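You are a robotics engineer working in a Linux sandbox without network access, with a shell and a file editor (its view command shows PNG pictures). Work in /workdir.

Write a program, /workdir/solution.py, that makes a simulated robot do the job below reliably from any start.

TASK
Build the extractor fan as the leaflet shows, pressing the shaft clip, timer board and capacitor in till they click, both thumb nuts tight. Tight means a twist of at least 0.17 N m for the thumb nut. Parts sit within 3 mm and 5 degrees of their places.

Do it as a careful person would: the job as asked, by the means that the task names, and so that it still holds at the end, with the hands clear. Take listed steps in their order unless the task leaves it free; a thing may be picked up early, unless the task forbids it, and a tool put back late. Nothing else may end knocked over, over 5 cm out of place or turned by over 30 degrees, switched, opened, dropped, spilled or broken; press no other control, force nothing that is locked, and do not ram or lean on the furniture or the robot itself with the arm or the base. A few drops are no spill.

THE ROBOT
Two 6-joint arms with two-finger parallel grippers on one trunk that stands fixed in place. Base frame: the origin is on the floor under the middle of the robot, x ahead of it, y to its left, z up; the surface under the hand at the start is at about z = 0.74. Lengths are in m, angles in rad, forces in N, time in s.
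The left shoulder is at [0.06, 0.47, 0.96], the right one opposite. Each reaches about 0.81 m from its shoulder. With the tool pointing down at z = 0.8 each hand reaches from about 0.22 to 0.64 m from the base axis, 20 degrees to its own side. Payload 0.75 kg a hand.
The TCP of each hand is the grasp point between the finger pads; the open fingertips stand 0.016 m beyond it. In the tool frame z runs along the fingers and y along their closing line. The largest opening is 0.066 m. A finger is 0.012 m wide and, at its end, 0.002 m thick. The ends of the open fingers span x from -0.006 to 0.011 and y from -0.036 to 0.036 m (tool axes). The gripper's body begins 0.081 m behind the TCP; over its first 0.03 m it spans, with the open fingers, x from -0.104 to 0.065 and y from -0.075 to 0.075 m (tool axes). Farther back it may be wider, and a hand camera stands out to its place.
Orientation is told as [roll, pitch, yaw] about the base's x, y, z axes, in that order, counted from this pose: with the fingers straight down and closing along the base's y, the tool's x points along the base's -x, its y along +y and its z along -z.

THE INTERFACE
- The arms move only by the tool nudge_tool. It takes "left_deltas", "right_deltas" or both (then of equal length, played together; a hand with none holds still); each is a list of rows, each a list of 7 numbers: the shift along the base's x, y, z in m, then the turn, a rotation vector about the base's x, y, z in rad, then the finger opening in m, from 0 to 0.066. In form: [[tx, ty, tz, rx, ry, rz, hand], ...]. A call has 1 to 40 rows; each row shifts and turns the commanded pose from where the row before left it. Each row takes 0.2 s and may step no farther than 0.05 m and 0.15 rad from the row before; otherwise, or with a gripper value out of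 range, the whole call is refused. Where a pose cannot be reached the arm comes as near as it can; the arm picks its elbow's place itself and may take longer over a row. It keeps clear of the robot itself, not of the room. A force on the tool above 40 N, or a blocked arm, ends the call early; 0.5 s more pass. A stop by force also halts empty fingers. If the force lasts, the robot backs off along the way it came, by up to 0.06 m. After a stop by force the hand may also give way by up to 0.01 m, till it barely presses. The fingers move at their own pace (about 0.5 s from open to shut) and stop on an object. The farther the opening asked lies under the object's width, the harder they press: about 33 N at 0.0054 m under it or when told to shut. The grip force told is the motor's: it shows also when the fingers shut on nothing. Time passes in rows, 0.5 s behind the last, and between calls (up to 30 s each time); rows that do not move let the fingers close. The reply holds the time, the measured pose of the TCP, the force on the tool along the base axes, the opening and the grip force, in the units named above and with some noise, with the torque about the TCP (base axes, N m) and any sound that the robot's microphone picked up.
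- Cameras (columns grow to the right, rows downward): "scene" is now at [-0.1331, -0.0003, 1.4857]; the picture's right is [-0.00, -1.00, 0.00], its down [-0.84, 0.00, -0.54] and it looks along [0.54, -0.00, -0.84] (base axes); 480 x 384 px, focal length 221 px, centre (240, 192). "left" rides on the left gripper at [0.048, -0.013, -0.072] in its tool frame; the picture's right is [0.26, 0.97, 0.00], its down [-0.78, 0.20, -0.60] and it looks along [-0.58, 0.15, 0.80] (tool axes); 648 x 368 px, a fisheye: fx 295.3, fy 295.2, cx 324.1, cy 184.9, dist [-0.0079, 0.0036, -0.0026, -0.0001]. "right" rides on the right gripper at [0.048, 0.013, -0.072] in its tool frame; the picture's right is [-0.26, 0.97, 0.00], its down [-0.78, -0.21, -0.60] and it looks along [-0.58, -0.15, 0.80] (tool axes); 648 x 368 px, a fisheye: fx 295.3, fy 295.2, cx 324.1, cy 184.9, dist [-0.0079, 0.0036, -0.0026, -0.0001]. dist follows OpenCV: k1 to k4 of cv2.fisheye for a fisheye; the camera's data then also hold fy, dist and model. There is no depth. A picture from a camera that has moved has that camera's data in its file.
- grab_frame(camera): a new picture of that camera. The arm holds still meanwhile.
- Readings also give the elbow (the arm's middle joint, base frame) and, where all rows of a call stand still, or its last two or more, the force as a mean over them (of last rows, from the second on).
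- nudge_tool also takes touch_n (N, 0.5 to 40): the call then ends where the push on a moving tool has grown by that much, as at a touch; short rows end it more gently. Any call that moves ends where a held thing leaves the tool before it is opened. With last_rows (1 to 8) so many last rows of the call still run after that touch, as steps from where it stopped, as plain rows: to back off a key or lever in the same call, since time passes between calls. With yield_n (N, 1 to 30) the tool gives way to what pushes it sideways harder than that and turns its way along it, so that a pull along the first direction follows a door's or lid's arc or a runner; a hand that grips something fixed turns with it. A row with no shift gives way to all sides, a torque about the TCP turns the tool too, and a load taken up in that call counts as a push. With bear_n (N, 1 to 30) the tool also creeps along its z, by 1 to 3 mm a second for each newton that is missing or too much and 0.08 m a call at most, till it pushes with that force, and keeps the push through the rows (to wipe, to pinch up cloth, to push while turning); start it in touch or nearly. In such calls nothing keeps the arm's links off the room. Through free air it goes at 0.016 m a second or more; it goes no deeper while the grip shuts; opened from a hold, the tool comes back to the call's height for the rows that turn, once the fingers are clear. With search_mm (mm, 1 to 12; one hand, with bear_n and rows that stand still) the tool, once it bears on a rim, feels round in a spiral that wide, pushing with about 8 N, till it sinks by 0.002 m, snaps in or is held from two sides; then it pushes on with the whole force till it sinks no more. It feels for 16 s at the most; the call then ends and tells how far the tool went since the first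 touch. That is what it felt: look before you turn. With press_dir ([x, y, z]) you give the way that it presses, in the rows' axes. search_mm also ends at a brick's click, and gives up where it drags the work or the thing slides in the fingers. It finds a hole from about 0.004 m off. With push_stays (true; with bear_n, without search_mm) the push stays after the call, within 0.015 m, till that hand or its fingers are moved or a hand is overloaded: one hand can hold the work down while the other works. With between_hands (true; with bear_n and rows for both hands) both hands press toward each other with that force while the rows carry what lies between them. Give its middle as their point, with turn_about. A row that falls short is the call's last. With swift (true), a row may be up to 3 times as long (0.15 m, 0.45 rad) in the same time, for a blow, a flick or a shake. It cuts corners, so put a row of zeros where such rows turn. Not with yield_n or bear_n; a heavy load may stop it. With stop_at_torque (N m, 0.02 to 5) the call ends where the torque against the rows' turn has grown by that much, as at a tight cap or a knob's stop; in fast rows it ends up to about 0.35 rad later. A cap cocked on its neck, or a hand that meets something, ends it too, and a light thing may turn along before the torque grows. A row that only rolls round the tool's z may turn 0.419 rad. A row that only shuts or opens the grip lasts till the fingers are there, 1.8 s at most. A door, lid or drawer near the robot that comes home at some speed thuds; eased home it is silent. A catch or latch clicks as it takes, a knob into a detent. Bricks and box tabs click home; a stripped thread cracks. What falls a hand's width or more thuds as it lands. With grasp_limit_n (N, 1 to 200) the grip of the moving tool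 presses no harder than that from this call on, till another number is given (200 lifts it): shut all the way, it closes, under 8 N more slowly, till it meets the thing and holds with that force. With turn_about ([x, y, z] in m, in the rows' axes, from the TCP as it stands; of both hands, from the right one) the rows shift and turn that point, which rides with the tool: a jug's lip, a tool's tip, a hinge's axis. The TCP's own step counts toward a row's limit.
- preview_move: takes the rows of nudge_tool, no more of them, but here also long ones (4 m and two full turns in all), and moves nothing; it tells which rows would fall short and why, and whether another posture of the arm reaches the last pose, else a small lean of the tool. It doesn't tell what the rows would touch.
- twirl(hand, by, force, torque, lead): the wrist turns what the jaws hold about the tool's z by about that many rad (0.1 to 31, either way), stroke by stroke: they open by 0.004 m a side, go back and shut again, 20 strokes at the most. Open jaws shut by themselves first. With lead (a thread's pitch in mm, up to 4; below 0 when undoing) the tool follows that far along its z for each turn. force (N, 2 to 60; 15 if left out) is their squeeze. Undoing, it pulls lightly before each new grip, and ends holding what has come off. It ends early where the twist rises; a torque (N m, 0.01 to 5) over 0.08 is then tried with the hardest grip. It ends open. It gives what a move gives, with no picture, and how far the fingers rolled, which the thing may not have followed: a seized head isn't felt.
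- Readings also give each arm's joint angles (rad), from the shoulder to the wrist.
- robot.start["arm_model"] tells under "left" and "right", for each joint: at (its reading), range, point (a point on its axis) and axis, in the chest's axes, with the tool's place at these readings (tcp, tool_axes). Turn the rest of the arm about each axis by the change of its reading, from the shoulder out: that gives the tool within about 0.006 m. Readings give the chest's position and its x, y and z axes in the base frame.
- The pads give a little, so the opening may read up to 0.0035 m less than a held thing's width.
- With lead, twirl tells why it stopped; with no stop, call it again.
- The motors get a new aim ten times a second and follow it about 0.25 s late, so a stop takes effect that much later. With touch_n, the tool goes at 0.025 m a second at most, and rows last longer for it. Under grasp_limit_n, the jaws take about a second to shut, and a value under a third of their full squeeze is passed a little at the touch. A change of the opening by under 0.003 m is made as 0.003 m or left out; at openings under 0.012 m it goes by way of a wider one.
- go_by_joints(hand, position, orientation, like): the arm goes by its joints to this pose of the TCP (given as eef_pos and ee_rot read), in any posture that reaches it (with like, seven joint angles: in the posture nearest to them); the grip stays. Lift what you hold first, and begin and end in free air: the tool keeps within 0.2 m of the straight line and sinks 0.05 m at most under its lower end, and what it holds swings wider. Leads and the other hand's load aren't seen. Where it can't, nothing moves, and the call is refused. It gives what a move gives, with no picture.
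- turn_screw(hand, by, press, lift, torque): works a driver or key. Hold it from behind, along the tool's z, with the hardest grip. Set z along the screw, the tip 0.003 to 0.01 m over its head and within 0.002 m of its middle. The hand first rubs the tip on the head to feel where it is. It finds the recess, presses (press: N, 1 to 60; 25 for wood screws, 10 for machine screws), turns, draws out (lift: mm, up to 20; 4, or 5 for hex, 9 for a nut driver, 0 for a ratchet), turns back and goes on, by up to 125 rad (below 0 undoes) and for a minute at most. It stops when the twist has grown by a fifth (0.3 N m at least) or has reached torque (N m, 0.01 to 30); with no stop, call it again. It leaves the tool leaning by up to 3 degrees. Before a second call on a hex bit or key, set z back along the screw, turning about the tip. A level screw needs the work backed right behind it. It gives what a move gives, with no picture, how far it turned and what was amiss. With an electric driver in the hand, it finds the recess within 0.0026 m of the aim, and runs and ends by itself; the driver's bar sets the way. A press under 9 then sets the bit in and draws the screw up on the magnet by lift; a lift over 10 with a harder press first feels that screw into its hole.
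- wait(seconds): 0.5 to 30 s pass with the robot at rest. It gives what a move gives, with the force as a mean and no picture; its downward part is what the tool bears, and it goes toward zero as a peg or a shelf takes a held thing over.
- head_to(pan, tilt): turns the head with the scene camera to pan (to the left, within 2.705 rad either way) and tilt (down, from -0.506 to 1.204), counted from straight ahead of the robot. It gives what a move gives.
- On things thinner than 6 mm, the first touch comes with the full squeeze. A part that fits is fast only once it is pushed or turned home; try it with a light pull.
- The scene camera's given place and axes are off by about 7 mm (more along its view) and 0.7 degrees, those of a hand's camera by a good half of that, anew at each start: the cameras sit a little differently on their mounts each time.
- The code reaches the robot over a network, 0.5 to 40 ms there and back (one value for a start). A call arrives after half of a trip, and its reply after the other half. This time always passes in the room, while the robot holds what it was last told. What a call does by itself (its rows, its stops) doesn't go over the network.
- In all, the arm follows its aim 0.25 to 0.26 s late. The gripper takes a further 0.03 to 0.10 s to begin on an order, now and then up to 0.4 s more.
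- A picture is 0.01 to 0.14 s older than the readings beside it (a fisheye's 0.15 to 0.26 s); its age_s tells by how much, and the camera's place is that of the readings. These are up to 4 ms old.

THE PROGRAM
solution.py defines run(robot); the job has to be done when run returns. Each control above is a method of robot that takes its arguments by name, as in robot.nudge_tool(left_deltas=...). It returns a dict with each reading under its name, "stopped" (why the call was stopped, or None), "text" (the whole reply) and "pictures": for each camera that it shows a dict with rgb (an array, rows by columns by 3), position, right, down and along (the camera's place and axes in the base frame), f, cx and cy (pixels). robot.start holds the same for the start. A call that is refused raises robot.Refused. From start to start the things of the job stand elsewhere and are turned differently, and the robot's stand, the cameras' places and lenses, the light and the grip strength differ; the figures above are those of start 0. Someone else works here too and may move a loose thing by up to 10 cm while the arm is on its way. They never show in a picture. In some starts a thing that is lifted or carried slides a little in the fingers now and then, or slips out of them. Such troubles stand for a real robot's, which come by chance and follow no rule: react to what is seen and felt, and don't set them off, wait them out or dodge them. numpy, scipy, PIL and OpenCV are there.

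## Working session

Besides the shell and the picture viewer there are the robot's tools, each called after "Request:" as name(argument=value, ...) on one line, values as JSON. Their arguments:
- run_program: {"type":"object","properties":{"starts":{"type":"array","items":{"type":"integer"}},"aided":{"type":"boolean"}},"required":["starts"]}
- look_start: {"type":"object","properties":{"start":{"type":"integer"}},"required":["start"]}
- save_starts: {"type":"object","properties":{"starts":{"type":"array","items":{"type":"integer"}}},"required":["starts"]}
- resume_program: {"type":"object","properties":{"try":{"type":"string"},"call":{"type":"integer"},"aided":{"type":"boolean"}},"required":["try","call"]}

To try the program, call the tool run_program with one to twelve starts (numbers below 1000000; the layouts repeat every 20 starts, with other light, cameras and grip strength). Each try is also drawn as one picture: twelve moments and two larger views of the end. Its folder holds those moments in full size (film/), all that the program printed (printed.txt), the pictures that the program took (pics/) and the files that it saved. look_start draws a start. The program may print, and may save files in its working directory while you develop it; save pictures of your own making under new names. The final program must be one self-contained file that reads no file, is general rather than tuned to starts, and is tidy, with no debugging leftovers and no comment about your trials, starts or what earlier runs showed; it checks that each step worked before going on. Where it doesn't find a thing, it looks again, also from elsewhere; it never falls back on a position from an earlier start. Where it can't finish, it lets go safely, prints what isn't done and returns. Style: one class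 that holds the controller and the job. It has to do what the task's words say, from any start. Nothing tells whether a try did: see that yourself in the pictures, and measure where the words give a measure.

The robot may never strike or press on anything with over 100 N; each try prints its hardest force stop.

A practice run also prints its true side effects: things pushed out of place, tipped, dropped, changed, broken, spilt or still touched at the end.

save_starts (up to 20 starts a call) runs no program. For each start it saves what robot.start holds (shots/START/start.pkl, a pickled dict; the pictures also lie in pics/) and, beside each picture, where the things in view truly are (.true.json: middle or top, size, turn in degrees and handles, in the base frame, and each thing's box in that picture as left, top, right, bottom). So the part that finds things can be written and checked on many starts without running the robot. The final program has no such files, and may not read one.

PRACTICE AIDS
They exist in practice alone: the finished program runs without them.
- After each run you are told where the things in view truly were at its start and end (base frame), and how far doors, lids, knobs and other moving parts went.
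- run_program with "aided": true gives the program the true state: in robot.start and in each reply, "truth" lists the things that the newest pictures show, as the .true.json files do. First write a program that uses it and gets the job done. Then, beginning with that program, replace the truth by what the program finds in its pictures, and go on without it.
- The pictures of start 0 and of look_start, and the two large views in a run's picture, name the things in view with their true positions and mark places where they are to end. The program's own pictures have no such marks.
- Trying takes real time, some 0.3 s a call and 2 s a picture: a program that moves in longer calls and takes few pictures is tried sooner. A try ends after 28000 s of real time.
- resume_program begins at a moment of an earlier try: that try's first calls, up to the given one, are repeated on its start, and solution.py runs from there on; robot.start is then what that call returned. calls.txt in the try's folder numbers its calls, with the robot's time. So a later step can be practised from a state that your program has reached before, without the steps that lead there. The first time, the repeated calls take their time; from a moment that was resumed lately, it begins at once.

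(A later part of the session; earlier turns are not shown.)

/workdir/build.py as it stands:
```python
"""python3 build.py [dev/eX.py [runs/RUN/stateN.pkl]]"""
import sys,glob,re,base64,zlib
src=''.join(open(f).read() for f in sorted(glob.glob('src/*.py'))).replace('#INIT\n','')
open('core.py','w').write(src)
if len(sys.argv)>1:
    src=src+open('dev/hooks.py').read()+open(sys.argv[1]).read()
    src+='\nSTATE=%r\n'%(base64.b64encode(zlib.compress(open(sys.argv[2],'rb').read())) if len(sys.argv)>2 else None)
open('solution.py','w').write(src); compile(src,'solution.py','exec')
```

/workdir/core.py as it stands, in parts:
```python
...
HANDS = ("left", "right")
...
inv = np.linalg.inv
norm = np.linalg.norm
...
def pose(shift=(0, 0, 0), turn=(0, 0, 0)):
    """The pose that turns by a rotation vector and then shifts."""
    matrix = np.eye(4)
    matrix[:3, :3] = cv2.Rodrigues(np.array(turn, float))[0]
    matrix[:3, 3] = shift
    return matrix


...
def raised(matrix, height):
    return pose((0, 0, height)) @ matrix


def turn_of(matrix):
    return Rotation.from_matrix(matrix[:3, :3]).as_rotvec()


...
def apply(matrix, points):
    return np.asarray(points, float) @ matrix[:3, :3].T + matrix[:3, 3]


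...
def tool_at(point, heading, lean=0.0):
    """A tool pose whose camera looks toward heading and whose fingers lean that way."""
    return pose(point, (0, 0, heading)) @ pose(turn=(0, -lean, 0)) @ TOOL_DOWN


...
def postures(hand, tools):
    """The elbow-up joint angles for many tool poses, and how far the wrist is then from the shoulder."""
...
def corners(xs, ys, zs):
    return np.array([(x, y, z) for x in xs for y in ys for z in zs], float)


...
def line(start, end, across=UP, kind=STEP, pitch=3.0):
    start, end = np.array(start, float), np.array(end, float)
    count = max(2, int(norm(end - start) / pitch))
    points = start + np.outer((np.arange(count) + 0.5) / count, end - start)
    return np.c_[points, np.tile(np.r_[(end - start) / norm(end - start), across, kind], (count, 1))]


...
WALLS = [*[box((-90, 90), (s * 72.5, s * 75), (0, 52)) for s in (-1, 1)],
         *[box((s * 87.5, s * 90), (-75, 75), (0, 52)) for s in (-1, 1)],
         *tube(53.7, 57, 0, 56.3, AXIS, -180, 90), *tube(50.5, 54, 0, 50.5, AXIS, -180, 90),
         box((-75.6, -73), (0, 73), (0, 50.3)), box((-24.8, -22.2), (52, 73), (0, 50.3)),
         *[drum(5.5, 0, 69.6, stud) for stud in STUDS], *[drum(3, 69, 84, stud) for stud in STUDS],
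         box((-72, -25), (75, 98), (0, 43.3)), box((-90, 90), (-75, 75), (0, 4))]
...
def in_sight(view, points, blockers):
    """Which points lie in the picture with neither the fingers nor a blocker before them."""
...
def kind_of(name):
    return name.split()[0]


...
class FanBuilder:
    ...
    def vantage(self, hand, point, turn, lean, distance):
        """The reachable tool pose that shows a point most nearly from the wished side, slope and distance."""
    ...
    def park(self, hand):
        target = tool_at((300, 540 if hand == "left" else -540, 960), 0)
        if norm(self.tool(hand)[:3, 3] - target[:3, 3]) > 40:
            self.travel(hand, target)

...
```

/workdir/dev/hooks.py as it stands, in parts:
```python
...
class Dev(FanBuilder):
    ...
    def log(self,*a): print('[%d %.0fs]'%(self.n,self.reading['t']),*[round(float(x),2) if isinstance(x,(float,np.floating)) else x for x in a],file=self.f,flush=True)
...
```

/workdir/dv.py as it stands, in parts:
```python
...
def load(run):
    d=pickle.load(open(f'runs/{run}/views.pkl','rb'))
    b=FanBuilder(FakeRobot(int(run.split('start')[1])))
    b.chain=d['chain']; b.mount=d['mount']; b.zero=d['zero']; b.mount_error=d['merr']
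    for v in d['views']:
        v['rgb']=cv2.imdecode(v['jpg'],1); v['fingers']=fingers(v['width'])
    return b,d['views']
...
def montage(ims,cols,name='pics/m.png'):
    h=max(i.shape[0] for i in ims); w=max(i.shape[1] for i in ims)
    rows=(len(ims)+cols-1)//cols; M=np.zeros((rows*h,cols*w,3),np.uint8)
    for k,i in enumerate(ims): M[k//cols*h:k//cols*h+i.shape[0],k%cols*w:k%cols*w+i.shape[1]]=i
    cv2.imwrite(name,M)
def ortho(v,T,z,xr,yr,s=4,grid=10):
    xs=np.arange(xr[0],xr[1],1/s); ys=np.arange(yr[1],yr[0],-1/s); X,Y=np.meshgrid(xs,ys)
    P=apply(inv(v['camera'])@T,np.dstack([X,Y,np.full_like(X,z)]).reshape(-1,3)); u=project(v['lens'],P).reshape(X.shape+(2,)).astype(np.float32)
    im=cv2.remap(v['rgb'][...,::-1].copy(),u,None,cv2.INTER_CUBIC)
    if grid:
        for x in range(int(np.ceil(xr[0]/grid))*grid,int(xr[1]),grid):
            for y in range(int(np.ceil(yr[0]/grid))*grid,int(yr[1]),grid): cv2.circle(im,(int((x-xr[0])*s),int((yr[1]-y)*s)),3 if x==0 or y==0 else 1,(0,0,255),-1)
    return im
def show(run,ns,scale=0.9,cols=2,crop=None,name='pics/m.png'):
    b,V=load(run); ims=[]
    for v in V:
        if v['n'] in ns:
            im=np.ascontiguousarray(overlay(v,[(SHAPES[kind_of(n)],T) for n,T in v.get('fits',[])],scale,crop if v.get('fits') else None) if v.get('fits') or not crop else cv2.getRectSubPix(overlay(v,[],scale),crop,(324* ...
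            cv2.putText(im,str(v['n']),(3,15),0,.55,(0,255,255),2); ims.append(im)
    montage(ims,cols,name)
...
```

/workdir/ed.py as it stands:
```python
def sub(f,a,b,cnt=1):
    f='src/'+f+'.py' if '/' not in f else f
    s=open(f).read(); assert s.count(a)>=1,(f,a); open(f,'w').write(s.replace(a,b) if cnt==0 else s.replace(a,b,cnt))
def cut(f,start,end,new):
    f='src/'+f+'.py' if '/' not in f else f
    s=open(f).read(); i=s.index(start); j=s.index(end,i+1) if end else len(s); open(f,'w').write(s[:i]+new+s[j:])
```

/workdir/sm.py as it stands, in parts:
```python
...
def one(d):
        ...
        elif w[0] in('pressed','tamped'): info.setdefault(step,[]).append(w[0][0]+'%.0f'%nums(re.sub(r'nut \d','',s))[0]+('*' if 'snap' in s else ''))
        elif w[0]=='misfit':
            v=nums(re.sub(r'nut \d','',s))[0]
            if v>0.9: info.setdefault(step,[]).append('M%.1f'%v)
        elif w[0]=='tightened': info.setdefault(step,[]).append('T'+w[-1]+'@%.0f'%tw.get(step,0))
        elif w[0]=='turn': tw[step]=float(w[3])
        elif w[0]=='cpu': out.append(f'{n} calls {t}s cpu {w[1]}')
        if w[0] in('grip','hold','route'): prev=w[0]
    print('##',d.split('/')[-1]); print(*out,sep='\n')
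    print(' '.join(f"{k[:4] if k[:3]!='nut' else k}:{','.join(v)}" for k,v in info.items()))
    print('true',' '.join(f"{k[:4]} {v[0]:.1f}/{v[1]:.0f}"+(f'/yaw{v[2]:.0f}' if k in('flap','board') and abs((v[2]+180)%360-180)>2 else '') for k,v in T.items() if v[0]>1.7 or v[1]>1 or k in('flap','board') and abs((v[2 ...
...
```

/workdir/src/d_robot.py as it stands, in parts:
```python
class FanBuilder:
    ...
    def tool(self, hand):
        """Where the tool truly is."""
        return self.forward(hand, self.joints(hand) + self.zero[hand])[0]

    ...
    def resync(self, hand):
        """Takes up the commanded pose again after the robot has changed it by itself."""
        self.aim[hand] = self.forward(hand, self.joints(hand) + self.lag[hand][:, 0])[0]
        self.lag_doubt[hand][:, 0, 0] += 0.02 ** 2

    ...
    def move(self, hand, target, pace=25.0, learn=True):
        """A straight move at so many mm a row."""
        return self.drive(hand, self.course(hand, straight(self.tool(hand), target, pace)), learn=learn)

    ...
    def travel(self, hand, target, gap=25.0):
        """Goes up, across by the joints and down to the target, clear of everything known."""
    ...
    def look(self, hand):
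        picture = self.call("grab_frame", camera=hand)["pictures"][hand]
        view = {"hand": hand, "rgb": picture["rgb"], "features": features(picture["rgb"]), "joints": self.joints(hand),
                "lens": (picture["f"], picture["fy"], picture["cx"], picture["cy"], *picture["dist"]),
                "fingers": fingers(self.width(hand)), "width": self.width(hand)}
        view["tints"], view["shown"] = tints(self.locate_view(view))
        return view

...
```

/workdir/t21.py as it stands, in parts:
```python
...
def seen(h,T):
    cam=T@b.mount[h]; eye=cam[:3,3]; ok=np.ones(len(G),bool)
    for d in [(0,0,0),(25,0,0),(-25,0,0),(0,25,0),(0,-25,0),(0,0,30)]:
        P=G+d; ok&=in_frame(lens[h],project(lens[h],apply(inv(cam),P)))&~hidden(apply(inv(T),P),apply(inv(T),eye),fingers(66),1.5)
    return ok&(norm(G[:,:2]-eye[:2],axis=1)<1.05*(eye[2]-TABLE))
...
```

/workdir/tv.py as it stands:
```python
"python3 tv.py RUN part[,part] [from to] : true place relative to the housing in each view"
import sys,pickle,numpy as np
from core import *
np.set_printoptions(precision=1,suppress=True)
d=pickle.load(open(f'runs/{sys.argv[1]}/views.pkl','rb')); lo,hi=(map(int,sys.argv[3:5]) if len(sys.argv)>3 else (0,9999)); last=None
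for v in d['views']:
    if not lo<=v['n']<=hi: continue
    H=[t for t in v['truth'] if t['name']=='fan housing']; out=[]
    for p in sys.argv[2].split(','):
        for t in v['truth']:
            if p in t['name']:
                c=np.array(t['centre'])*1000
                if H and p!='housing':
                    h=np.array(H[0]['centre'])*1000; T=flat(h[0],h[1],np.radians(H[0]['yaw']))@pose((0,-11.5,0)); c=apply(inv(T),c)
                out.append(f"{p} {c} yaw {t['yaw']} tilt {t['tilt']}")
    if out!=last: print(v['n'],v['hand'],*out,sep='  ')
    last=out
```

```bash
cd /workdir && python3 - <<'E'
from ed import *
sub('./sm.py',"    print('##',d.split('/')[-1]); print(*out,sep='\\n')","""    seen={}
    for o in out: seen.setdefault(re.sub(r'[-\\d.]+','',o),[]).append(o)
    out=[v[0]+(f' x{len(v)}' if len(v)>1 else '') for v in seen.values()][:14]
    info={k:[x for x in v if x!='peck']+([f"peck{v.count('peck')}"] if 'peck' in v else []) for k,v in info.items()}
    print('##',d.split('/')[-1]); print(*out,sep='\\n')""")
E
cat > st.sh <<'E'
#!/bin/bash
# st.sh RUN "step" [maxlines]: log of one step
awk -v p="$2" '/=====/{on=($0 ~ p)} on' runs/$1/out.txt | grep -vE "\] (candidate|study${4})" | cut -c1-${W:-135} | head -${3:-60}
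E
chmod +x st.sh; ./st.sh 022_start2 "install board" 48; ./st.sh 022_start3 "install board" 30; python3 tv.py 022_start2 board 450 640; python3 tv.py 022_start3 board 380 540; grep -m1 "joint 2 at its end" runs/022_start1/out.txt | cut -c1-500;  grep -m1 "would meet" runs/022_start1/out.txt | cut -c1-600
```

```text
[385 628s] ===== install board
[385 628s] route board right 9 1.9 [261.67  32.54 745.85] True
[388 637s] spot board [-0.93 -0.04 -0.02] [-0.31 -1.93 -1.88] found 55 match 0.58
[392 641s] spot board [-0.3  -0.   -0.02] [ 0.01  0.   -0.22] found 49 match 0.69
[398 648s] grip board 0.8 26.3 [ 1.07  0.37  0.54 -0.    0.    0.  ]
[400 651s] hold board [-0.15  0.09  0.08] [-0.09 -0.66 -0.03] found 41 match 0.85
[402 655s] hold board [-0.03  0.03  0.04] [0.11 0.3  0.19] found 25 match 0.51
[402 655s] hold board [-3.02 -0.92 -3.15] [ 12.52 -16.59  -1.91] found 92 match 0.98
[402 655s] spot housing [0.52 0.38 0.88] [0.09 0.23 0.06] found 237 match 0.83
[409 663s] hold board [ 0.42 -0.41 -0.47] [ 0.71  0.06 -0.15] found 81 match 0.85
[409 663s] spot housing [-0.23  0.08  0.35] [0.04 0.08 0.08] found 172 match 0.84
[417 673s] lower [-0.73 -0.78 13.36] [-0.78, -3.71, 0.21]
[418 674s] lower [-1.42 -2.67  6.14] [-0.44, -1.78, 0.4]
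[419 676s] lower [-0.93 -1.17  5.45] [-2.24, -5.84, 4.76]
[420 678s] lower [-0.94 -0.96  5.35] [-1.52, -2.43, 7.05]
[420 678s] inserted board [0. 0. 0.] 3.35
[421 679s] bear 6.0 [-0.53 -0.88  3.34] [-1.09, -3.36, 7.21]
[422 681s] bear 12.0 [-0.54 -1.17  3.44] [0.69, 2.27, 10.57]
[423 682s] bear 18.0 [ 2.35 -0.37  2.06] [0.39, -0.96, 21.76]
[424 684s] bear 20 [ 2.95 -1.66  1.86] [3.62, 3.45, 17.87]
[425 685s] bear 20 [ 8.85 -2.89 -1.53] [3.16, -0.77, 22.5]
[426 687s] bear 20 [ 9.85 -3.19 -1.93] [4.86, 3.37, 18.22]
[427 688s] bear 20 [ 9.75 -3.29 -2.03] [3.87, -1.12, 19.46]
[428 690s] pressed board -2.03 
[432 697s] spot housing [-0.14  0.51 -0.22] [-0.01 -0.16 -0.28] found 262 match 0.83
[436 703s] lower [-0.22 -0.43  6.6 ] [0.41, 0.9, 0.85]
[437 704s] lower [ 0.47 -0.03  5.51] [-0.83, -1.6, 0.49]
[438 706s] lower [ 0.37 -0.13  3.5 ] [-0.84, -2.1, 0.56]
[439 707s] lower [-0.07 -0.73 -0.99] [0.53, 1.03, 0.51]
[440 709s] bear 6.0 [ -1.66  -3.46 -12.12] [-0.81, -0.99, 0.62]
[441 710s] bear 12.0 [ -2.39  -5.78 -29.24] [0.1, 0.6, 0.94]
[442 712s] tamped board -29.24 
[445 715s] spot housing [-0.29 -0.07  0.29] [ 0.09 -0.07  0.07] found 257 match 0.87
[445 715s] spot board [5.85 2.06 1.44] [-0.76 -1.4  -0.39] found 44 match 0.51
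[445 715s] seated board [ 1.63 16.4  -0.19] 1.87
[445 715s] misfit board 5.49 False
[445 715s] TRUE board [ 61.5  -17.58  27.  ] 0 70 H (array([303.,  95., 782.]), -89.0)
[407 694s] ===== install board
[407 694s] route board right 9 2.12 [368.97 -68.94 746.  ] True
[410 705s] spot board [-2.31 -1.1  -0.04] [-1.35 -1.32  1.29] found 58 match 0.60
[414 709s] spot board [-0.16 -0.    0.04] [-0.07 -0.04  0.02] found 60 match 0.64
[420 716s] grip board 1.0 27.2 [-1.7  -0.7  -1.19  0.   -0.   -0.  ]
[422 718s] hold board [-0.56 -0.82 -1.09] [-0.47 -0.52 -0.52] found 39 match 0.79
[424 726s] hold board [-0.01  0.55  0.61] [ 0.1  -1.62  0.37] found 16 match 0.30
[424 726s] hold board [0.24 0.55 0.74] [ 2.2  -0.46 -0.17] found 18 match 0.36
[424 726s] spot housing [-0.69  0.49  0.06] [-0.23 -0.21 -0.12] found 195 match 0.86
[432 735s] hold board [-0.13  0.02  0.  ] [-0.06 -0.53 -0.11] found 15 match 0.30
[432 735s] hold board [0.4  0.03 0.12] [ 1.47  2.54 -0.18] found 17 match 0.34
[432 735s] spot housing [-0.4  -0.09  0.11] [-0.04 -0.02 -0.17] found 117 match 0.79
[439 744s] lower [ 0.39  0.05 15.59] [0.38, 0.33, 1.63]
[440 745s] lower [ 1.12  0.13 15.58] [-0.3, -1.0, 8.14]
[441 747s] bear 6.0 [-0.85 -1.19 13.34] [1.18, 1.8, 4.22]
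[442 748s] bear 10 [ 0.45 -1.31 13.42] [-2.24, -4.56, 11.83]
[443 750s] bear 10 [-0.54 -1.7  13.22] [1.36, 0.77, 8.97]
[444 751s] inserted board [0. 0. 0.] 13.22
[450 759s] lower [-0.57  0.86 16.89] [-0.69, -0.47, 0.61]
[451 760s] lower [-0.59  0.58 15.42] [-2.24, -1.94, 2.73]
[452 762s] lower [ 0.55  0.35 15.19] [-0.84, -0.78, 9.42]
[452 762s] inserted board [0.81 0.59 0.  ] 13.19
[458 770s] lower [ 0.79  0.46 15.17] [0.39, 0.05, 8.77]
[458 770s] inserted board [-0.31  0.95  0.  ] 13.17
[464 777s] lower [ 1.25  0.34 15.09] [0.74, -1.56, 8.8]
[464 777s] inserted board [-1.  0.  0.] 13.09
[470 785s] lower [ 0.48  1.33 16.12] [-0.34, 0.5, 0.93]
[471 787s] lower [ 0.27  1.03 15.33] [-0.81, -0.67, 1.04]
[472 788s] lower [-0.16  0.37 15.25] [-0.94, -1.71, 4.02]
[472 788s] inserted board [-0.31 -0.95  0.  ] 13.25
451  right  board [ 61.5 -17.6  27. ] yaw -89.0 tilt 70
513  right  board [ 61.  -16.5  27. ] yaw -90.0 tilt 71
555  left  board [ 60.5 -18.6  27. ] yaw -89.0 tilt 71
380  left  board [ 171.  -111.5   39. ] yaw 161.0 tilt 3
422  right  board [ 170.  -112.5   68. ] yaw 161.0 tilt 2
424  right  board [ 67.  -34.5  99. ] yaw -1.0 tilt 1
432  right  board [ 65.  -33.5  46. ] yaw 0.0 tilt 3
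[391 681s]   !! nudge_tool None ['right hand out of reach, approached as far as the arm can: row 4 (row 4: joint 2 at its end (1 is at the shoulder); short by 0.008 m and 0.017 rad)']
[396 687s]   !! nudge_tool None ["right hand out of reach, approached as far as the arm can: row 5 (row 5: the arm would meet the robot's body; short by 0.016 m and 0.0 rad)"]
```

```bash
cd /workdir && python3 dv.py 022_start2 "(400,402,409)" 1.3 3 "(420,400)" && cp pics/m.png pics/a.png && python3 dv.py 022_start3 "(422,424,432)" 1.3 3 "(420,400)" && python3 -c "
import cv2,numpy as np
cv2.imwrite('pics/m.png',np.vstack([cv2.imread('pics/a.png'),cv2.imread('pics/m.png')]))"; ./st.sh 022_start1 "install board" 22
```

```text
[368 645s] ===== install board
[368 645s] route board right 9 2.07 [236.7   62.16 745.78] True
[371 655s] spot board [-1.66  1.05 -0.15] [-0.9  -1.5   0.13] found 56 match 0.58
[375 658s] spot board [0.29 0.25 0.04] [-0.04 -0.03 -0.06] found 46 match 0.64
[381 666s] grip board 0.9 32.5 [-0.5  -0.27 -0.64  0.   -0.    0.01]
[383 668s] hold board [-0.4   0.26  0.22] [ 0.06 -0.3   0.23] found 34 match 0.69
[385 673s] hold board [ 0.04 -0.02 -0.02] [0.03 0.23 0.01] found 25 match 0.49
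[385 673s] hold board [-2.64 -1.12 -1.42] [ 10.29 -12.4   -1.03] found 94 match 0.98
[385 673s] spot housing [ 0.11 -0.28  0.01] [0.26 0.18 0.16] found 190 match 0.77
[391 681s]   !! nudge_tool None ['right hand out of reach, approached as far as the arm can: row 4 (row 4: joint 2 at its end (1 is at 
[393 682s] hold board [ 0.39 -0.14 -0.12] [ 0.41 -0.28  0.  ] found 92 match 0.96
[393 682s] spot housing [-0.21 -1.1   0.95] [-0.09 -0.11  0.24] found 203 match 0.80
[396 687s]   !! nudge_tool None ["right hand out of reach, approached as far as the arm can: row 5 (row 5: the arm would meet the robot
[397 688s]   !! nudge_tool None ["right hand out of reach, approached as far as the arm can: row 1 (row 1: the arm would meet the robot
[398 689s]   !! nudge_tool None ["right hand out of reach, approached as far as the arm can: row 1 (row 1: the arm would meet the robot
[399 690s]   !! nudge_tool None ["right hand out of reach, approached as far as the arm can: row 1 (row 1: the arm would meet the robot
[400 690s]   !! nudge_tool None ["right hand out of reach, approached as far as the arm can: row 1 (row 1: the arm would meet the robot
[401 691s]   !! nudge_tool None ["right hand out of reach, approached as far as the arm can: row 1 (row 1: the arm would meet the robot
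[401 691s] lower [ -47.19 -156.79   21.07] [1.14, 3.59, -0.2]
[402 692s]   !! nudge_tool None ["right hand out of reach, approached as far as the arm can: row 1 (row 1: the arm would meet the robot
[402 692s] lower [ -47.19 -156.79   21.07] [1.14, 3.59, -0.2]
[403 693s]   !! nudge_tool None ["right hand out of reach, approached as far as the arm can: row 1 (row 1: the arm would meet the robot
```

View /workdir/pics/m.png

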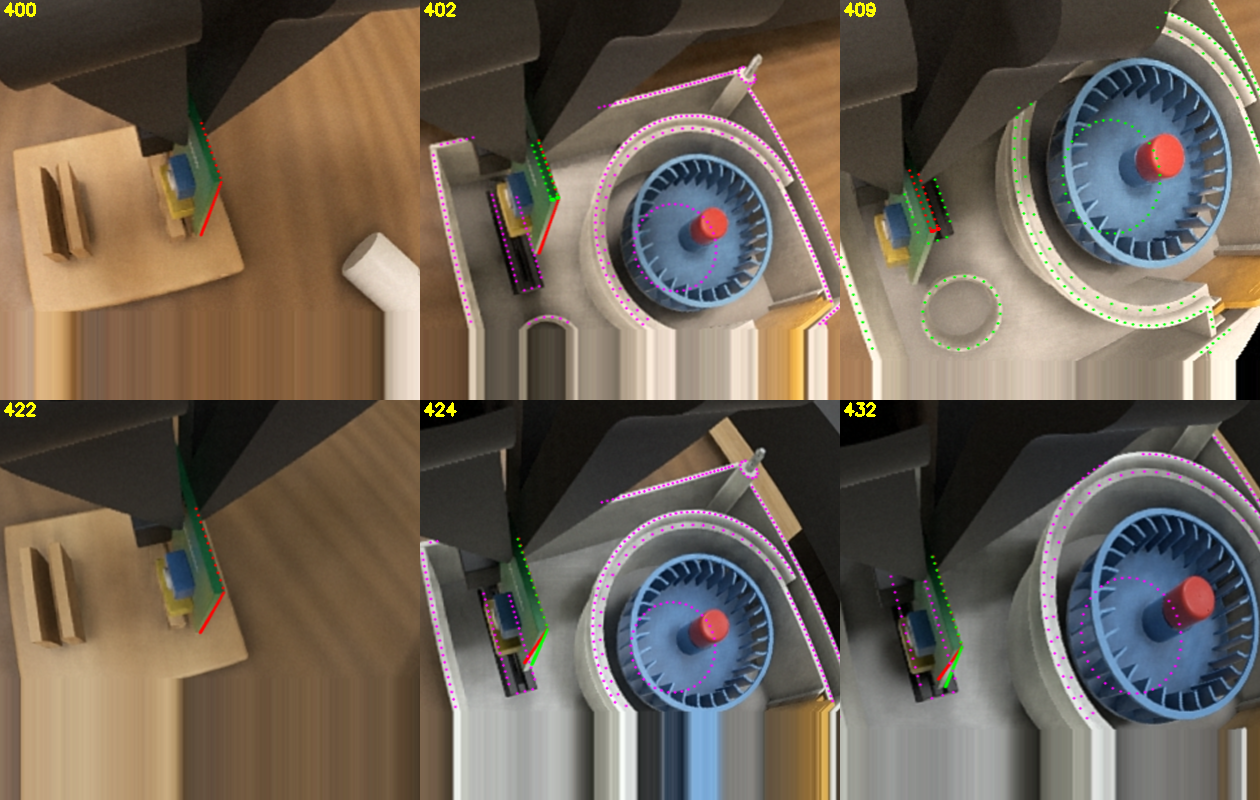

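```bash
cd /workdir && cat > t40.py <<'E'
from dv import *
ims=[]
for run,ns in (('022_start2',(432,)),('022_start4',None),('019_start0',(440,))):
    b,V=load(run)
    for v in V:
        F=dict(v.get('fits',[]))
        if 'housing' in F and 'board' not in v['fitted'] and (v['n'] in ns if ns else False):
            ims.append(ortho(v,F['housing'],18.8,(45,75),(-70,0),7,0))
for run in('022_start2','022_start3','022_start4','022_start1'):
    b,V=load(run); best=[]
    for v in V:
        F=dict(v.get('fits',[]))
        if 'housing' in F and 'board' not in v['fitted']:
            P=apply(F['housing'],corners((54,66),(-62,-4),(19,))); e=apply(inv(F['housing']),v['camera'][:3,3])
            if in_sight(v,P,[(F['housing'],WALLS)]).all() and not any(h and h[0]=='board' for h in v['held'].values()): best.append((norm(e-(60,-34,19))+2*abs(e[0]-60),v,F['housing'],e))
    best.sort(key=lambda x:x[0])
    if best: _,v,H,e=best[0]; print(run,v['n'],e); ims.append(np.clip(ortho(v,H,18.8,(45,75),(-70,0),7,0)*1.6,0,255).astype(np.uint8))
for im in ims:
    for x in(54,60,66): cv2.line(im,((x-45)*7,0),((x-45)*7,12),(0,0,255),1)
    for y in(-9,-34,-59): cv2.line(im,(0,-y*7),(12,-y*7),(0,0,255),1)
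montage(ims,6)
E
python3 t40.py
```

```text
022_start3 200 [-16.99 -64.73 130.27]
```

View /workdir/pics/m.png

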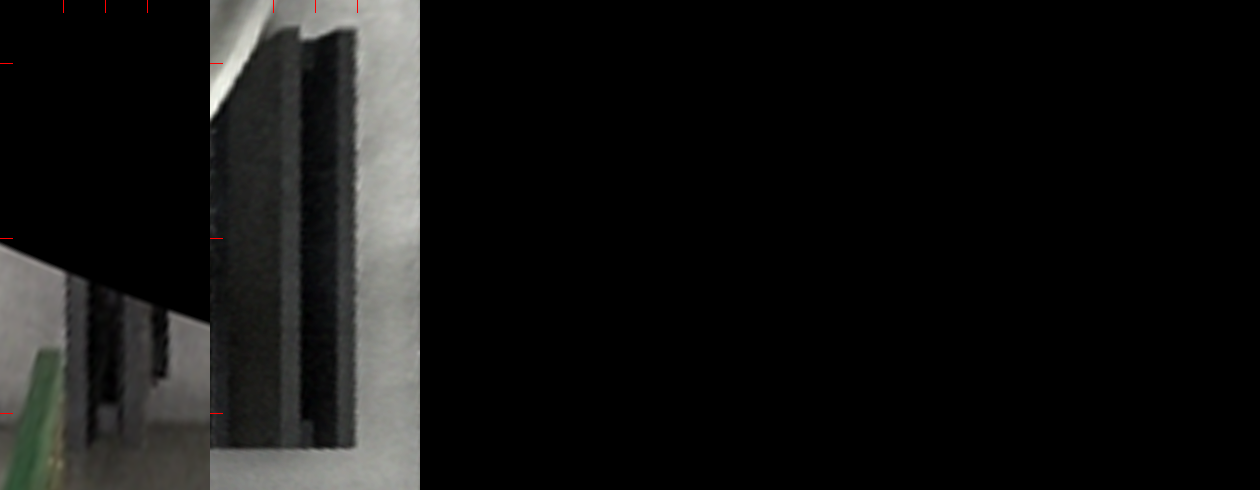

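```bash
cd /workdir && cat > t41.py <<'E'
"errors of estimates against truth: at the pick, in hand, and relative to the housing before insertion"
from dv import *
NAMES={'fan housing':'housing','draught flap':'flap','rubber motor mount':'mount','fan motor':'motor','blue impeller':'impeller','grey inlet ring':'ring','round lint filter':'filter','grille cover':'cover','red shaft clip':'clip','timer board':'board','capacitor':'capacitor','thumb nut':'nut'}
MID={'housing':(0,11.5,42),'flap':(0,0,31),'mount':(0,0,8.6),'motor':(0,0,23),'impeller':(0,0,10.5),'ring':(0,0,7),'filter':(0,0,7),'cover':(0,0,20.4),'clip':(0,0,6),'board':(5.6,0,29),'capacitor':(0,0,27),'nut':(0,0,7)}
def err(v,n,T):
    c=apply(T,MID[kind_of(n)]); E=[c-np.array(t['centre'])*1000 for t in v['truth'] if NAMES.get(t['name'])==kind_of(n)]
    return min(E,key=norm) if E else np.full(3,np.nan)
if __name__=='__main__':
  np.set_printoptions(precision=1,floatmode='fixed',sign=' ')
  for run in sys.argv[2:]:
    V=pickle.load(open(f'runs/{run}/views.pkl','rb'))['views']; print(run); rows={}
    for v in V:
        F=dict(v.get('fits',[])); h=v['held'][v['hand']]
        for n,T in F.items():
            if n=='housing' or n in v['fitted']: continue
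            r=rows.setdefault(n,{})
            if not h: r['pick']=err(v,n,T); r.pop('hand',None)
            elif 'housing' in F: r['housing']=err(v,'housing',F['housing']); r['rel']=err(v,n,T)-r['housing']
            else: r.setdefault('hand',err(v,n,T))
    for n,r in rows.items():
        if sys.argv[1]=='all' or n in sys.argv[1]: print('  %-9s'%n,*[f'{k} {x}' for k,x in r.items()])
E
python3 t41.py mount,flap,motor,board,clip 022_start1 022_start2 022_start3 022_start4; grep calibrated runs/022_start3/out.txt runs/022_start4/out.txt -A1| cut -c1-330
```

```text
022_start1
  mount     pick [ 0.3 -2.0  0.8] hand [ 0.0 -1.3 -0.1] housing [-2.0 -0.0  0.3] rel [-0.4  1.2 -0.6]
  flap      pick [-2.5 -1.9 -0.2] hand [-2.8 -1.3  0.2] housing [-2.8 -1.0 -0.1] rel [-0.3  0.1  1.5]
  motor     pick [ 0.1 -1.1 -0.6] hand [-0.8 -1.2 -0.1] housing [-2.6 -0.2 -0.0] rel [-0.6  0.5 -2.4]
  clip      pick [-0.9 -2.0 -0.8] hand [-0.0 -2.1 -1.0] housing [-2.4 -0.4  0.0] rel [ 0.6 -1.5 -0.4]
  board     pick [-3.4 -1.8 -0.1] hand [-3.2 -1.7  0.1] housing [-2.0 -2.2  0.7] rel [ 5.1  8.3 -0.1]
022_start2
  motor     pick [ 3.7 -1.3 -0.8] hand [ 3.7 -1.7 -0.5] housing [ 3.6 -1.8 -0.0] rel [ 0.4  0.6 -0.8]
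  mount     pick [ 5.2 -0.9  0.9] hand [ 5.2 -1.4 -0.3] housing [ 4.0 -1.7 -0.0] rel [-0.2 -0.6 -0.7]
  flap      pick [ 3.5 -2.4 -0.0] hand [ 2.7 -2.3 -0.1] housing [ 3.0 -1.6 -0.4] rel [ 0.1  0.3  0.6]
  clip      pick [ 4.0 -1.7 -0.6] hand [ 3.8 -1.8 -0.6] housing [ 3.9 -1.6 -0.1] rel [ 0.2 -0.5 -0.9]
  board     pick [ 2.9 -2.1 -0.3] hand [ 2.7 -2.1  0.2] housing [ 4.0 -0.6  1.1] rel [-8.8  5.7  0.0]
022_start3
  mount     pick [-0.1 -1.2  1.1] hand [-0.0 -1.1  0.7] housing [-1.0  0.1  0.4] rel [ 0.0 -0.3 -0.2]
  flap      pick [-0.7  0.2 -0.2] hand [-1.1 -0.2 -0.8] housing [-0.7 -0.3 -0.0] rel [ 0.4  1.5 -2.7]
  motor     pick [-0.2 -1.0 -0.4] hand [ 0.7 -0.8 -1.8] housing [-0.1  0.4 -0.0] rel [ 0.5 -1.4 -2.8]
  clip      pick [-0.4  0.3 -0.6] hand [ 0.5  0.1 -0.9] housing [-0.8  0.2 -0.1] rel [ 0.5  0.2 -0.8]
  board     pick [-2.1 -1.4 -0.1] hand [-1.9 -1.0  1.1] housing [-0.8  0.4  0.1] rel [ 0.1  0.3  5.2]
022_start4
  mount     pick [-5.5  5.2 -0.6] hand [-5.5  5.2 -1.2] housing [-2.2  2.9  0.8] rel [-0.8  0.2 -0.7]
  flap      pick [-1.2  3.7 -0.2] hand [-0.9  4.2  0.4] housing [-2.6  3.5  0.3] rel [ 1.1  0.4 -0.2]
  motor     pick [-5.4  4.4 -0.8] hand [-5.6  3.9 -1.2] housing [-2.4  3.6  0.7] rel [-0.6  1.1 -1.5]
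  clip      pick [-2.7  6.2 -1.0] hand [-0.9  5.6 -2.5] housing [-2.2  3.1  0.5] rel [ 0.6 -1.0 -1.4]
  board     pick [-1.6  3.6 -0.4] hand [-1.5  4.3  0.7] housing [-2.8  2.6  0.1] rel [-0.2 -0.3 -0.6]
runs/022_start3/out.txt:[60 129s] calibrated [1.75 2.53 2.73 2.45 1.84 2.14 1.82 3.93 1.56 4.41 6.74 6.03 3.82 1.82 2.74 2.68 2.48 2.88 3.71 3.19 1.96 4.35 3.5 ] [-1.17 -0.02 -4.82  5.08  7.47 61.55 -5.39  0.61  8.04] [-24.35  -4.59   0.9   57.94  20.89 -18.2   -8.2   -1.69   7.21]
runs/022_start3/out.txt-[60 129s] candidate cover [ 556. -356.] 0.77 [0.92, 0.91]
--
runs/022_start3/out.txt:[109 253s] calibrated [1.69 2.29 2.9  2.56 2.15 2.43 2.45 3.96 2.81 3.65 4.31 4.49 4.18 1.5  3.84 4.14 2.47 3.43 3.79 4.59 4.38 2.79 3.7  2.69 3.02 3.61 2.72 6.29 4.62 4.46] [ 1.34  1.06 -6.1   4.94  8.57 61.28 -5.53  0.61  7.54] [-25.24  -4.62   1.03  59.96  24.91 -18.38  -7.29  -1.52   6.56]
runs/022_start3/out.txt-[109 253s] ===== install mount
--
runs/022_start4/out.txt:[60 129s] calibrated [2.95 3.57 2.28 2.45 2.31 3.16 2.89 2.43 1.82 0.79 2.84 1.62 2.58 1.14 2.73 1.74 4.18 2.24 6.15 1.16 4.84] [-8.25  2.56 -0.67 -9.72 30.93 51.93  1.88  2.25 -5.37] [  4.81  -6.49   3.61  14.63 -12.28  47.27   3.93  -1.5   -5.51]
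runs/022_start4/out.txt-[60 129s] candidate cover [ 634. -200.] 0.79 [0.9, 0.9]
--
runs/022_start4/out.txt:[108 255s] calibrated [2.71 3.52 1.4  2.43 1.99 4.15 3.09 2.16 1.84 1.19 2.61 1.23 2.16 1.75 3.   2.27 4.76 3.28 6.7  1.56 6.45 3.96 1.86 3.86 2.81 3.35 2.26 3.62 1.67 1.58 0.98] [-7.99  2.13  0.64 -9.72 30.31 52.    1.98  2.11 -5.3 ] [  5.    -3.76  -0.1   14.91 -10.38  46.57   4.02  -1.42  -6.12]
runs/022_start4/out.txt-[108 255s] ===== install mount
```

```bash
cd /workdir && for s in 2 3 4; do ./st.sh 022_start$s "install mount" 90 | grep -E "lower|bear|inserted|tamped|TRUE|seated" | tail -n 24 | awk '/inserted/{on=1} on' | cut -c1-80; done; for s in 1 2 3 4; do python3 tv.py 022_start$s mount 150 350 | tail -n 4; done; grep -E "turn nut 1|tightened|brace|!!" runs/022_start2/out.txt | sed -n 9,20p | cut -c1-120
```

```text
[156 316s] inserted mount [0. 0. 0.] 2.65
[157 318s] bear 6.0 [-0.35  0.12  2.41] [0.15, -0.21, 2.11]
[158 319s] bear 8 [-0.35  0.12  2.31] [-0.53, 0.84, 4.55]
[159 321s] bear 8 [-0.35  0.12  2.31] [-0.31, -0.21, 3.56]
[172 341s] lower [-0.68  1.29  9.21] [-0.88, 1.67, 0.45]
[173 342s] lower [ 0.04 -0.1   7.53] [-0.71, 1.71, 0.66]
[174 344s] lower [-0.54  0.2   5.72] [-1.17, 1.34, 0.67]
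[175 345s] lower [0.04 0.1  5.41] [-1.78, 2.38, 2.39]
[176 347s] lower [ 0.67 -0.99  4.74] [-0.47, 0.18, 3.35]
[177 348s] bear 6.0 [-0.65  0.5   1.59] [-0.88, 0.95, 3.69]
[178 350s] bear 12.0 [-2.05  3.39 -3.97] [0.19, -0.48, 4.62]
[179 351s] bear 18.0 [-3.34  1.79 -7.47] [-2.07, 2.92, 18.75]
[180 353s] tamped mount -7.47 
[183 356s] seated mount [-3.75  6.4   5.39] 0.87
[183 356s] TRUE mount [-25.    4.5  18. ] 223 15 H (array([306.,  92., 782.]), -
[165 341s] inserted mount [0. 0. 0.] 3.82
[166 343s] bear 6.0 [-0.63 -0.33  3.52] [1.33, -2.87, 1.34]
[167 344s] bear 8 [-0.63 -0.03  3.52] [-0.12, 0.33, 3.9]
[168 346s] bear 8 [-0.93  0.37  3.72] [-0.26, 0.28, 4.2]
[182 372s] lower [-0.49 -0.15  9.63] [-0.69, -0.38, 0.67]
[183 373s] lower [-0.55  0.34  7.84] [-0.49, -0.99, 0.51]
[184 375s] lower [-0.53 -0.16  6.24] [-0.28, -0.73, 1.0]
[185 376s] lower [-0.23 -0.04  5.26] [-0.79, -2.6, 3.44]
[186 378s] lower [-0.12 -0.25  4.05] [-0.19, -2.08, 3.04]
[187 379s] lower [0.65 0.7  4.02] [-0.31, -0.9, 2.53]
[188 381s] lower [0.66 0.6  3.62] [-0.12, -1.05, 2.77]
[189 382s] lower [0.56 0.5  3.32] [-0.1, -0.74, 2.16]
[190 384s] lower [0.55 0.39 3.01] [-0.32, -0.76, 1.66]
[191 386s] lower [1.23 1.36 2.49] [-0.45, -0.35, 1.11]
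[192 387s] lower [0.77 0.47 1.8 ] [0.24, -1.56, 2.31]
[193 388s] lower [0.26 0.12 0.74] [-0.39, -0.65, 1.7]
[194 390s] lower [-0.26 -0.14 -0.12] [-0.07, -1.41, 2.28]
[195 391s] bear 6.0 [-1.44 -1.7  -4.58] [0.0, -0.38, 3.82]
[196 393s] bear 12.0 [-2.11 -2.76 -5.43] [-0.09, -1.52, 11.8]
[197 394s] tamped mount -5.43 
[200 398s] seated mount [-0.32  0.43  1.48] 1.37
[200 398s] TRUE mount [-22.8   0.1  14. ] 82 4 H (array([311., -23., 782.]), -1.
[146 319s] inserted mount [0. 0. 0.] 3.89
[147 320s] bear 6.0 [0.   0.76 3.73] [0.58, -1.82, -0.37]
[148 322s] bear 8 [-0.4   1.17  0.27] [-0.57, 0.39, 5.71]
[149 324s] bear 8 [-0.39  1.27  0.27] [-0.43, 0.43, 2.03]
[162 344s] lower [1.12 0.76 6.68] [-0.4, 0.95, 0.81]
[163 345s] lower [ 0.81 -0.05  5.53] [0.33, -0.06, 0.86]
[164 347s] lower [ 0.91 -0.04  4.44] [0.17, 0.12, 2.17]
[165 348s] lower [0.4  0.25 3.25] [-0.82, 1.34, 2.97]
[166 350s] lower [0.93 0.07 2.95] [-0.82, 0.95, 2.92]
[167 351s] lower [0.01 0.56 1.66] [-0.42, 1.29, 3.17]
[168 352s] lower [0.09 0.45 1.55] [-0.61, 1.92, 3.42]
[169 354s] lower [ 0.41  1.57 -0.09] [-1.07, 1.79, 2.09]
[170 355s] bear 6.0 [-0.4   0.86 -4.91] [0.4, -0.55, 4.82]
[171 357s] bear 12.0 [-1.13  0.75 -5.91] [-0.83, 1.0, 12.9]
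[172 358s] tamped mount -5.91 
[175 362s] seated mount [ 0.93 -0.4   1.3 ] 0.26
[175 362s] TRUE mount [-22.15   1.42  12.  ] -43 0 H (array([314.,  16., 782.]),
152  left  mount [-21.2  -0.1  15. ] yaw 131.0 tilt 6
171  left  mount [-21.2  -0.1  13. ] yaw 131.0 tilt 1
164  left  mount [-22.   -0.5  15. ] yaw 135.0 tilt 2
183  left  mount [-25.    4.5  18. ] yaw 133.0 tilt 15
237  left  mount [-25.1   5.9  18. ] yaw 133.0 tilt 15
301  left  mount [-22.2   0.9  15. ] yaw 116.0 tilt 4
174  right  mount [-23.    0.5  17. ] yaw 83.0 tilt 2
200  right  mount [-22.8   0.1  14. ] yaw 81.0 tilt 4
270  right  mount [-22.    0.5  14. ] yaw 82.0 tilt 4
318  left  mount [-23.    0.5  14. ] yaw 81.0 tilt 3
154  left  mount [-21.6  -0.5  15. ] yaw 121.0 tilt 2
175  left  mount [-22.1   1.4  12. ] yaw 122.0 tilt 0
235  right  mount [-21.9   0.5  12. ] yaw 122.0 tilt 0
[786 1224s] turn nut 1 6.6 0.0 -0.02 22.0 [-0.1   0.71  1.08] [0.8, 0.8, 11.74]
[787 1226s] turn nut 1 7.7 -1.1 -0.02 22.0 [-0.4   0.81  0.98] [0.32, 0.26, 12.56]
[788 1229s] turn nut 1 8.8 -2.2 0.04 22.0 [-0.6   0.62  0.89] [0.21, 0.21, 11.35]
[796 1246s] turn nut 1 9.9 1.1 0.0 22.0 [-0.6   0.61  0.27] [-0.43, 0.94, 12.33]
[797 1249s] turn nut 1 11.0 0.0 -0.01 22.0 [-0.3   0.71  0.18] [-0.6, 0.49, 12.55]
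[798 1251s] turn nut 1 12.1 -1.1 0.0 22.0 [-0.    0.71  0.09] [-0.1, 0.52, 12.18]
[799 1254s] turn nut 1 13.2 -2.2 0.03 22.0 [-0.3   0.41 -0.01] [-0.76, -0.31, 12.27]
[809 1275s] tightened nut 1 0.08
[813 1286s] brace left 0.44 0.39
[838 1322s] turn nut 1 33.3 1.9 0.04 22.8 [0.89 0.24 2.4 ] [0.48, -0.55, 9.45]
[839 1324s] turn nut 1 33.6 1.6 0.02 22.8 [1.09 0.03 2.19] [0.38, -0.1, 9.15]
[840 1326s] turn nut 1 33.9 1.3 0.03 22.8 [ 1.   -0.17  2.2 ] [0.24, 0.12, 9.28]
```

```bash
cd /workdir && ls runs/022_start4/state*.pkl | tr '\n' ' '; cat > dev/e10.py <<'E'
def experiment(b):
    b.n=171
    for h in HANDS: b.resync(h)
    b.opening['left']=0.
    b.look('left')
    b.log(b.tool('left'),b.where['housing'])
    c=b.where['housing']@pose((-22,0,15))
    T=b.vantage('right',c[:3,3],0,0.2,170); b.log(T)
    T=tool_at(c[:3,3]+(-20,-110,110),1.35,0.45)
    b.travel('right',T); b.look('right')
    b.move('left',raised(b.tool('left'),8)); b.look('left'); b.look('right')
    b.park('right'); b.move('left',raised(b.tool('left'),80)); b.park('left')
    res=[]
    for y in(-150,50):
      for z in(785,810,835):
        for hd in np.arange(8)*np.pi/4:
          for lean in(0,0.4):
            T=tool_at((330,y,z),hd,lean); A=b.aim['right']
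            j=postures('right',T[None])[0][0]
            if abs(j[5])>2.9: continue
            rows=[[*map(float,np.r_[(T[:3,3]-A[:3,3])/1000*(1,1,0),0,0,0]),0.02],[0,0,0,*map(float,turn_of(T@inv(A))),0.02],[0,0,float(T[2,3]-A[2,3])/1000,0,0,0,0.02]]+[[-0.005,0,0,0,0,0,0.02]]*34
            try: r=b.robot.preview_move(right_deltas=rows)['text']
            except Exception as e: r=str(e)
            res.append((y,z,hd,lean,r))
    pickle.dump(res,open('prev.pkl','wb'))
E
python3 build.py dev/e10.py runs/022_start4/state108.pkl
```

```text
runs/022_start4/state0.pkl runs/022_start4/state108.pkl runs/022_start4/state175.pkl runs/022_start4/state235.pkl runs/022_start4/state284.pkl runs/022_start4/state331.pkl runs/022_start4/state379.pkl runs/022_start4/state420.pkl runs/022_start4/state487.pkl runs/022_start4/state523.pkl runs/022_start4/state568.pkl runs/022_start4/state611.pkl runs/022_start4/state62.pkl runs/022_start4/state649.pkl runs/022_start4/state689.pkl runs/022_start4/state855.pkl 
```

Request:
resume_program(try="022_start4", call=171, aided=true)

```text
start 4: the program ran to its end; ended at 376 s after 99 calls; force stops 0; side effects: none; picture: runs/023_start4/film.png
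truly, at the start (base frame, m): fan housing middle [0.468, 0.135, 0.782], turned -99.0 degrees; draught flap middle [0.444, -0.092, 0.781], turned -80.0 degrees; rubber motor mount middle [0.561, 0.4, 0.748], turned -88.0 degrees; fan motor middle [0.444, 0.346, 0.763], turned -174.0 degrees; blue impeller middle [0.36, 0.479, 0.75], turned -27.0 degrees; grey inlet ring middle [0.67, 0.18, 0.747], turned -167.0 degrees; round lint filter middle [0.367, -0.24, 0.747], turned -122.0 degrees; grille cover middle [0.636, -0.203, 0.76], turned 81.0 degrees; timer board middle [0.485, -0.085, 0.779], turned -170.0 degrees; capacitor middle [0.621, -0.04, 0.752], turned 25.0 degrees; thumb nut middle [0.484, 0.0, 0.747], turned -145.0 degrees; thumb nut middle [0.47, 0.433, 0.747], turned 31.0 degrees; yellow brush barrel middle [0.378, -1.042, 0.769], turned -90.0 degrees
truly, at the end (base frame, m): fan housing middle [0.314, 0.016, 0.782], turned 165.0 degrees; draught flap middle [0.444, -0.092, 0.781], turned -80.0 degrees; rubber motor mount middle [0.338, 0.021, 0.753], turned 123.0 degrees; fan motor middle [0.444, 0.346, 0.763], turned -174.0 degrees; blue impeller middle [0.36, 0.479, 0.75], turned -27.0 degrees; grey inlet ring middle [0.67, 0.18, 0.747], turned -167.0 degrees; round lint filter middle [0.367, -0.24, 0.747], turned -122.0 degrees; grille cover middle [0.636, -0.203, 0.76], turned 81.0 degrees; red shaft clip middle [0.602, 0.072, 0.746], turned -177.0 degrees; timer board middle [0.485, -0.085, 0.779], turned -170.0 degrees; capacitor middle [0.621, -0.04, 0.752], turned 25.0 degrees
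```

```bash
cd /workdir && cat runs/023_start4/out.txt | cut -c1-200 | tail -n 12; python3 -c "
import pickle
r=pickle.load(open('runs/023_start4/prev.pkl','rb')); print(len(r)); print(r[0][-1][:700]); print(r[7][-1][:700])
V=pickle.load(open('runs/023_start4/views.pkl','rb'))['views']; print([v['n'] for v in V])
from dv import *
show('023_start4',[v['n'] for v in V],1.0,2)"
```

```text
[172 357s] [[ -0.5    0.87  -0.01 324.57]
 [  0.87   0.5    0.    43.33]
 [  0.    -0.01  -1.   771.77]
 [  0.     0.     0.     1.  ]] [[ -0.97  -0.26   0.   314.56]
 [  0.26  -0.97   0.    29.4 ]
 [  0.     0.     1.   740.  ]
 [  0.     0.     0.     1.  ]]
[172 357s] [[ -0.48  -0.87   0.1  314.97]
 [ -0.86   0.49   0.17 -13.59]
 [ -0.2    0.    -0.98 868.53]
 [  0.     0.     0.     1.  ]]
[180 374s] cpu 0.43
90
right hand would fall short: row 29, 30, 31, 32, 33, 34, 35, 36, 37 (row 29: the arm would meet the robot's body; short by 0.005 m and 0.0 rad; no clear posture reaches the last pose from here)
right hand would fall short: row 25, 26, 27, 28, 29, 30, 31, 32, 33, 34, 35, 36, 37 (row 25: the arm would meet the robot's body; short by 0.005 m and 0.0 rad; no clear posture reaches the last pose from here)
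[172, 174, 176, 177]
```

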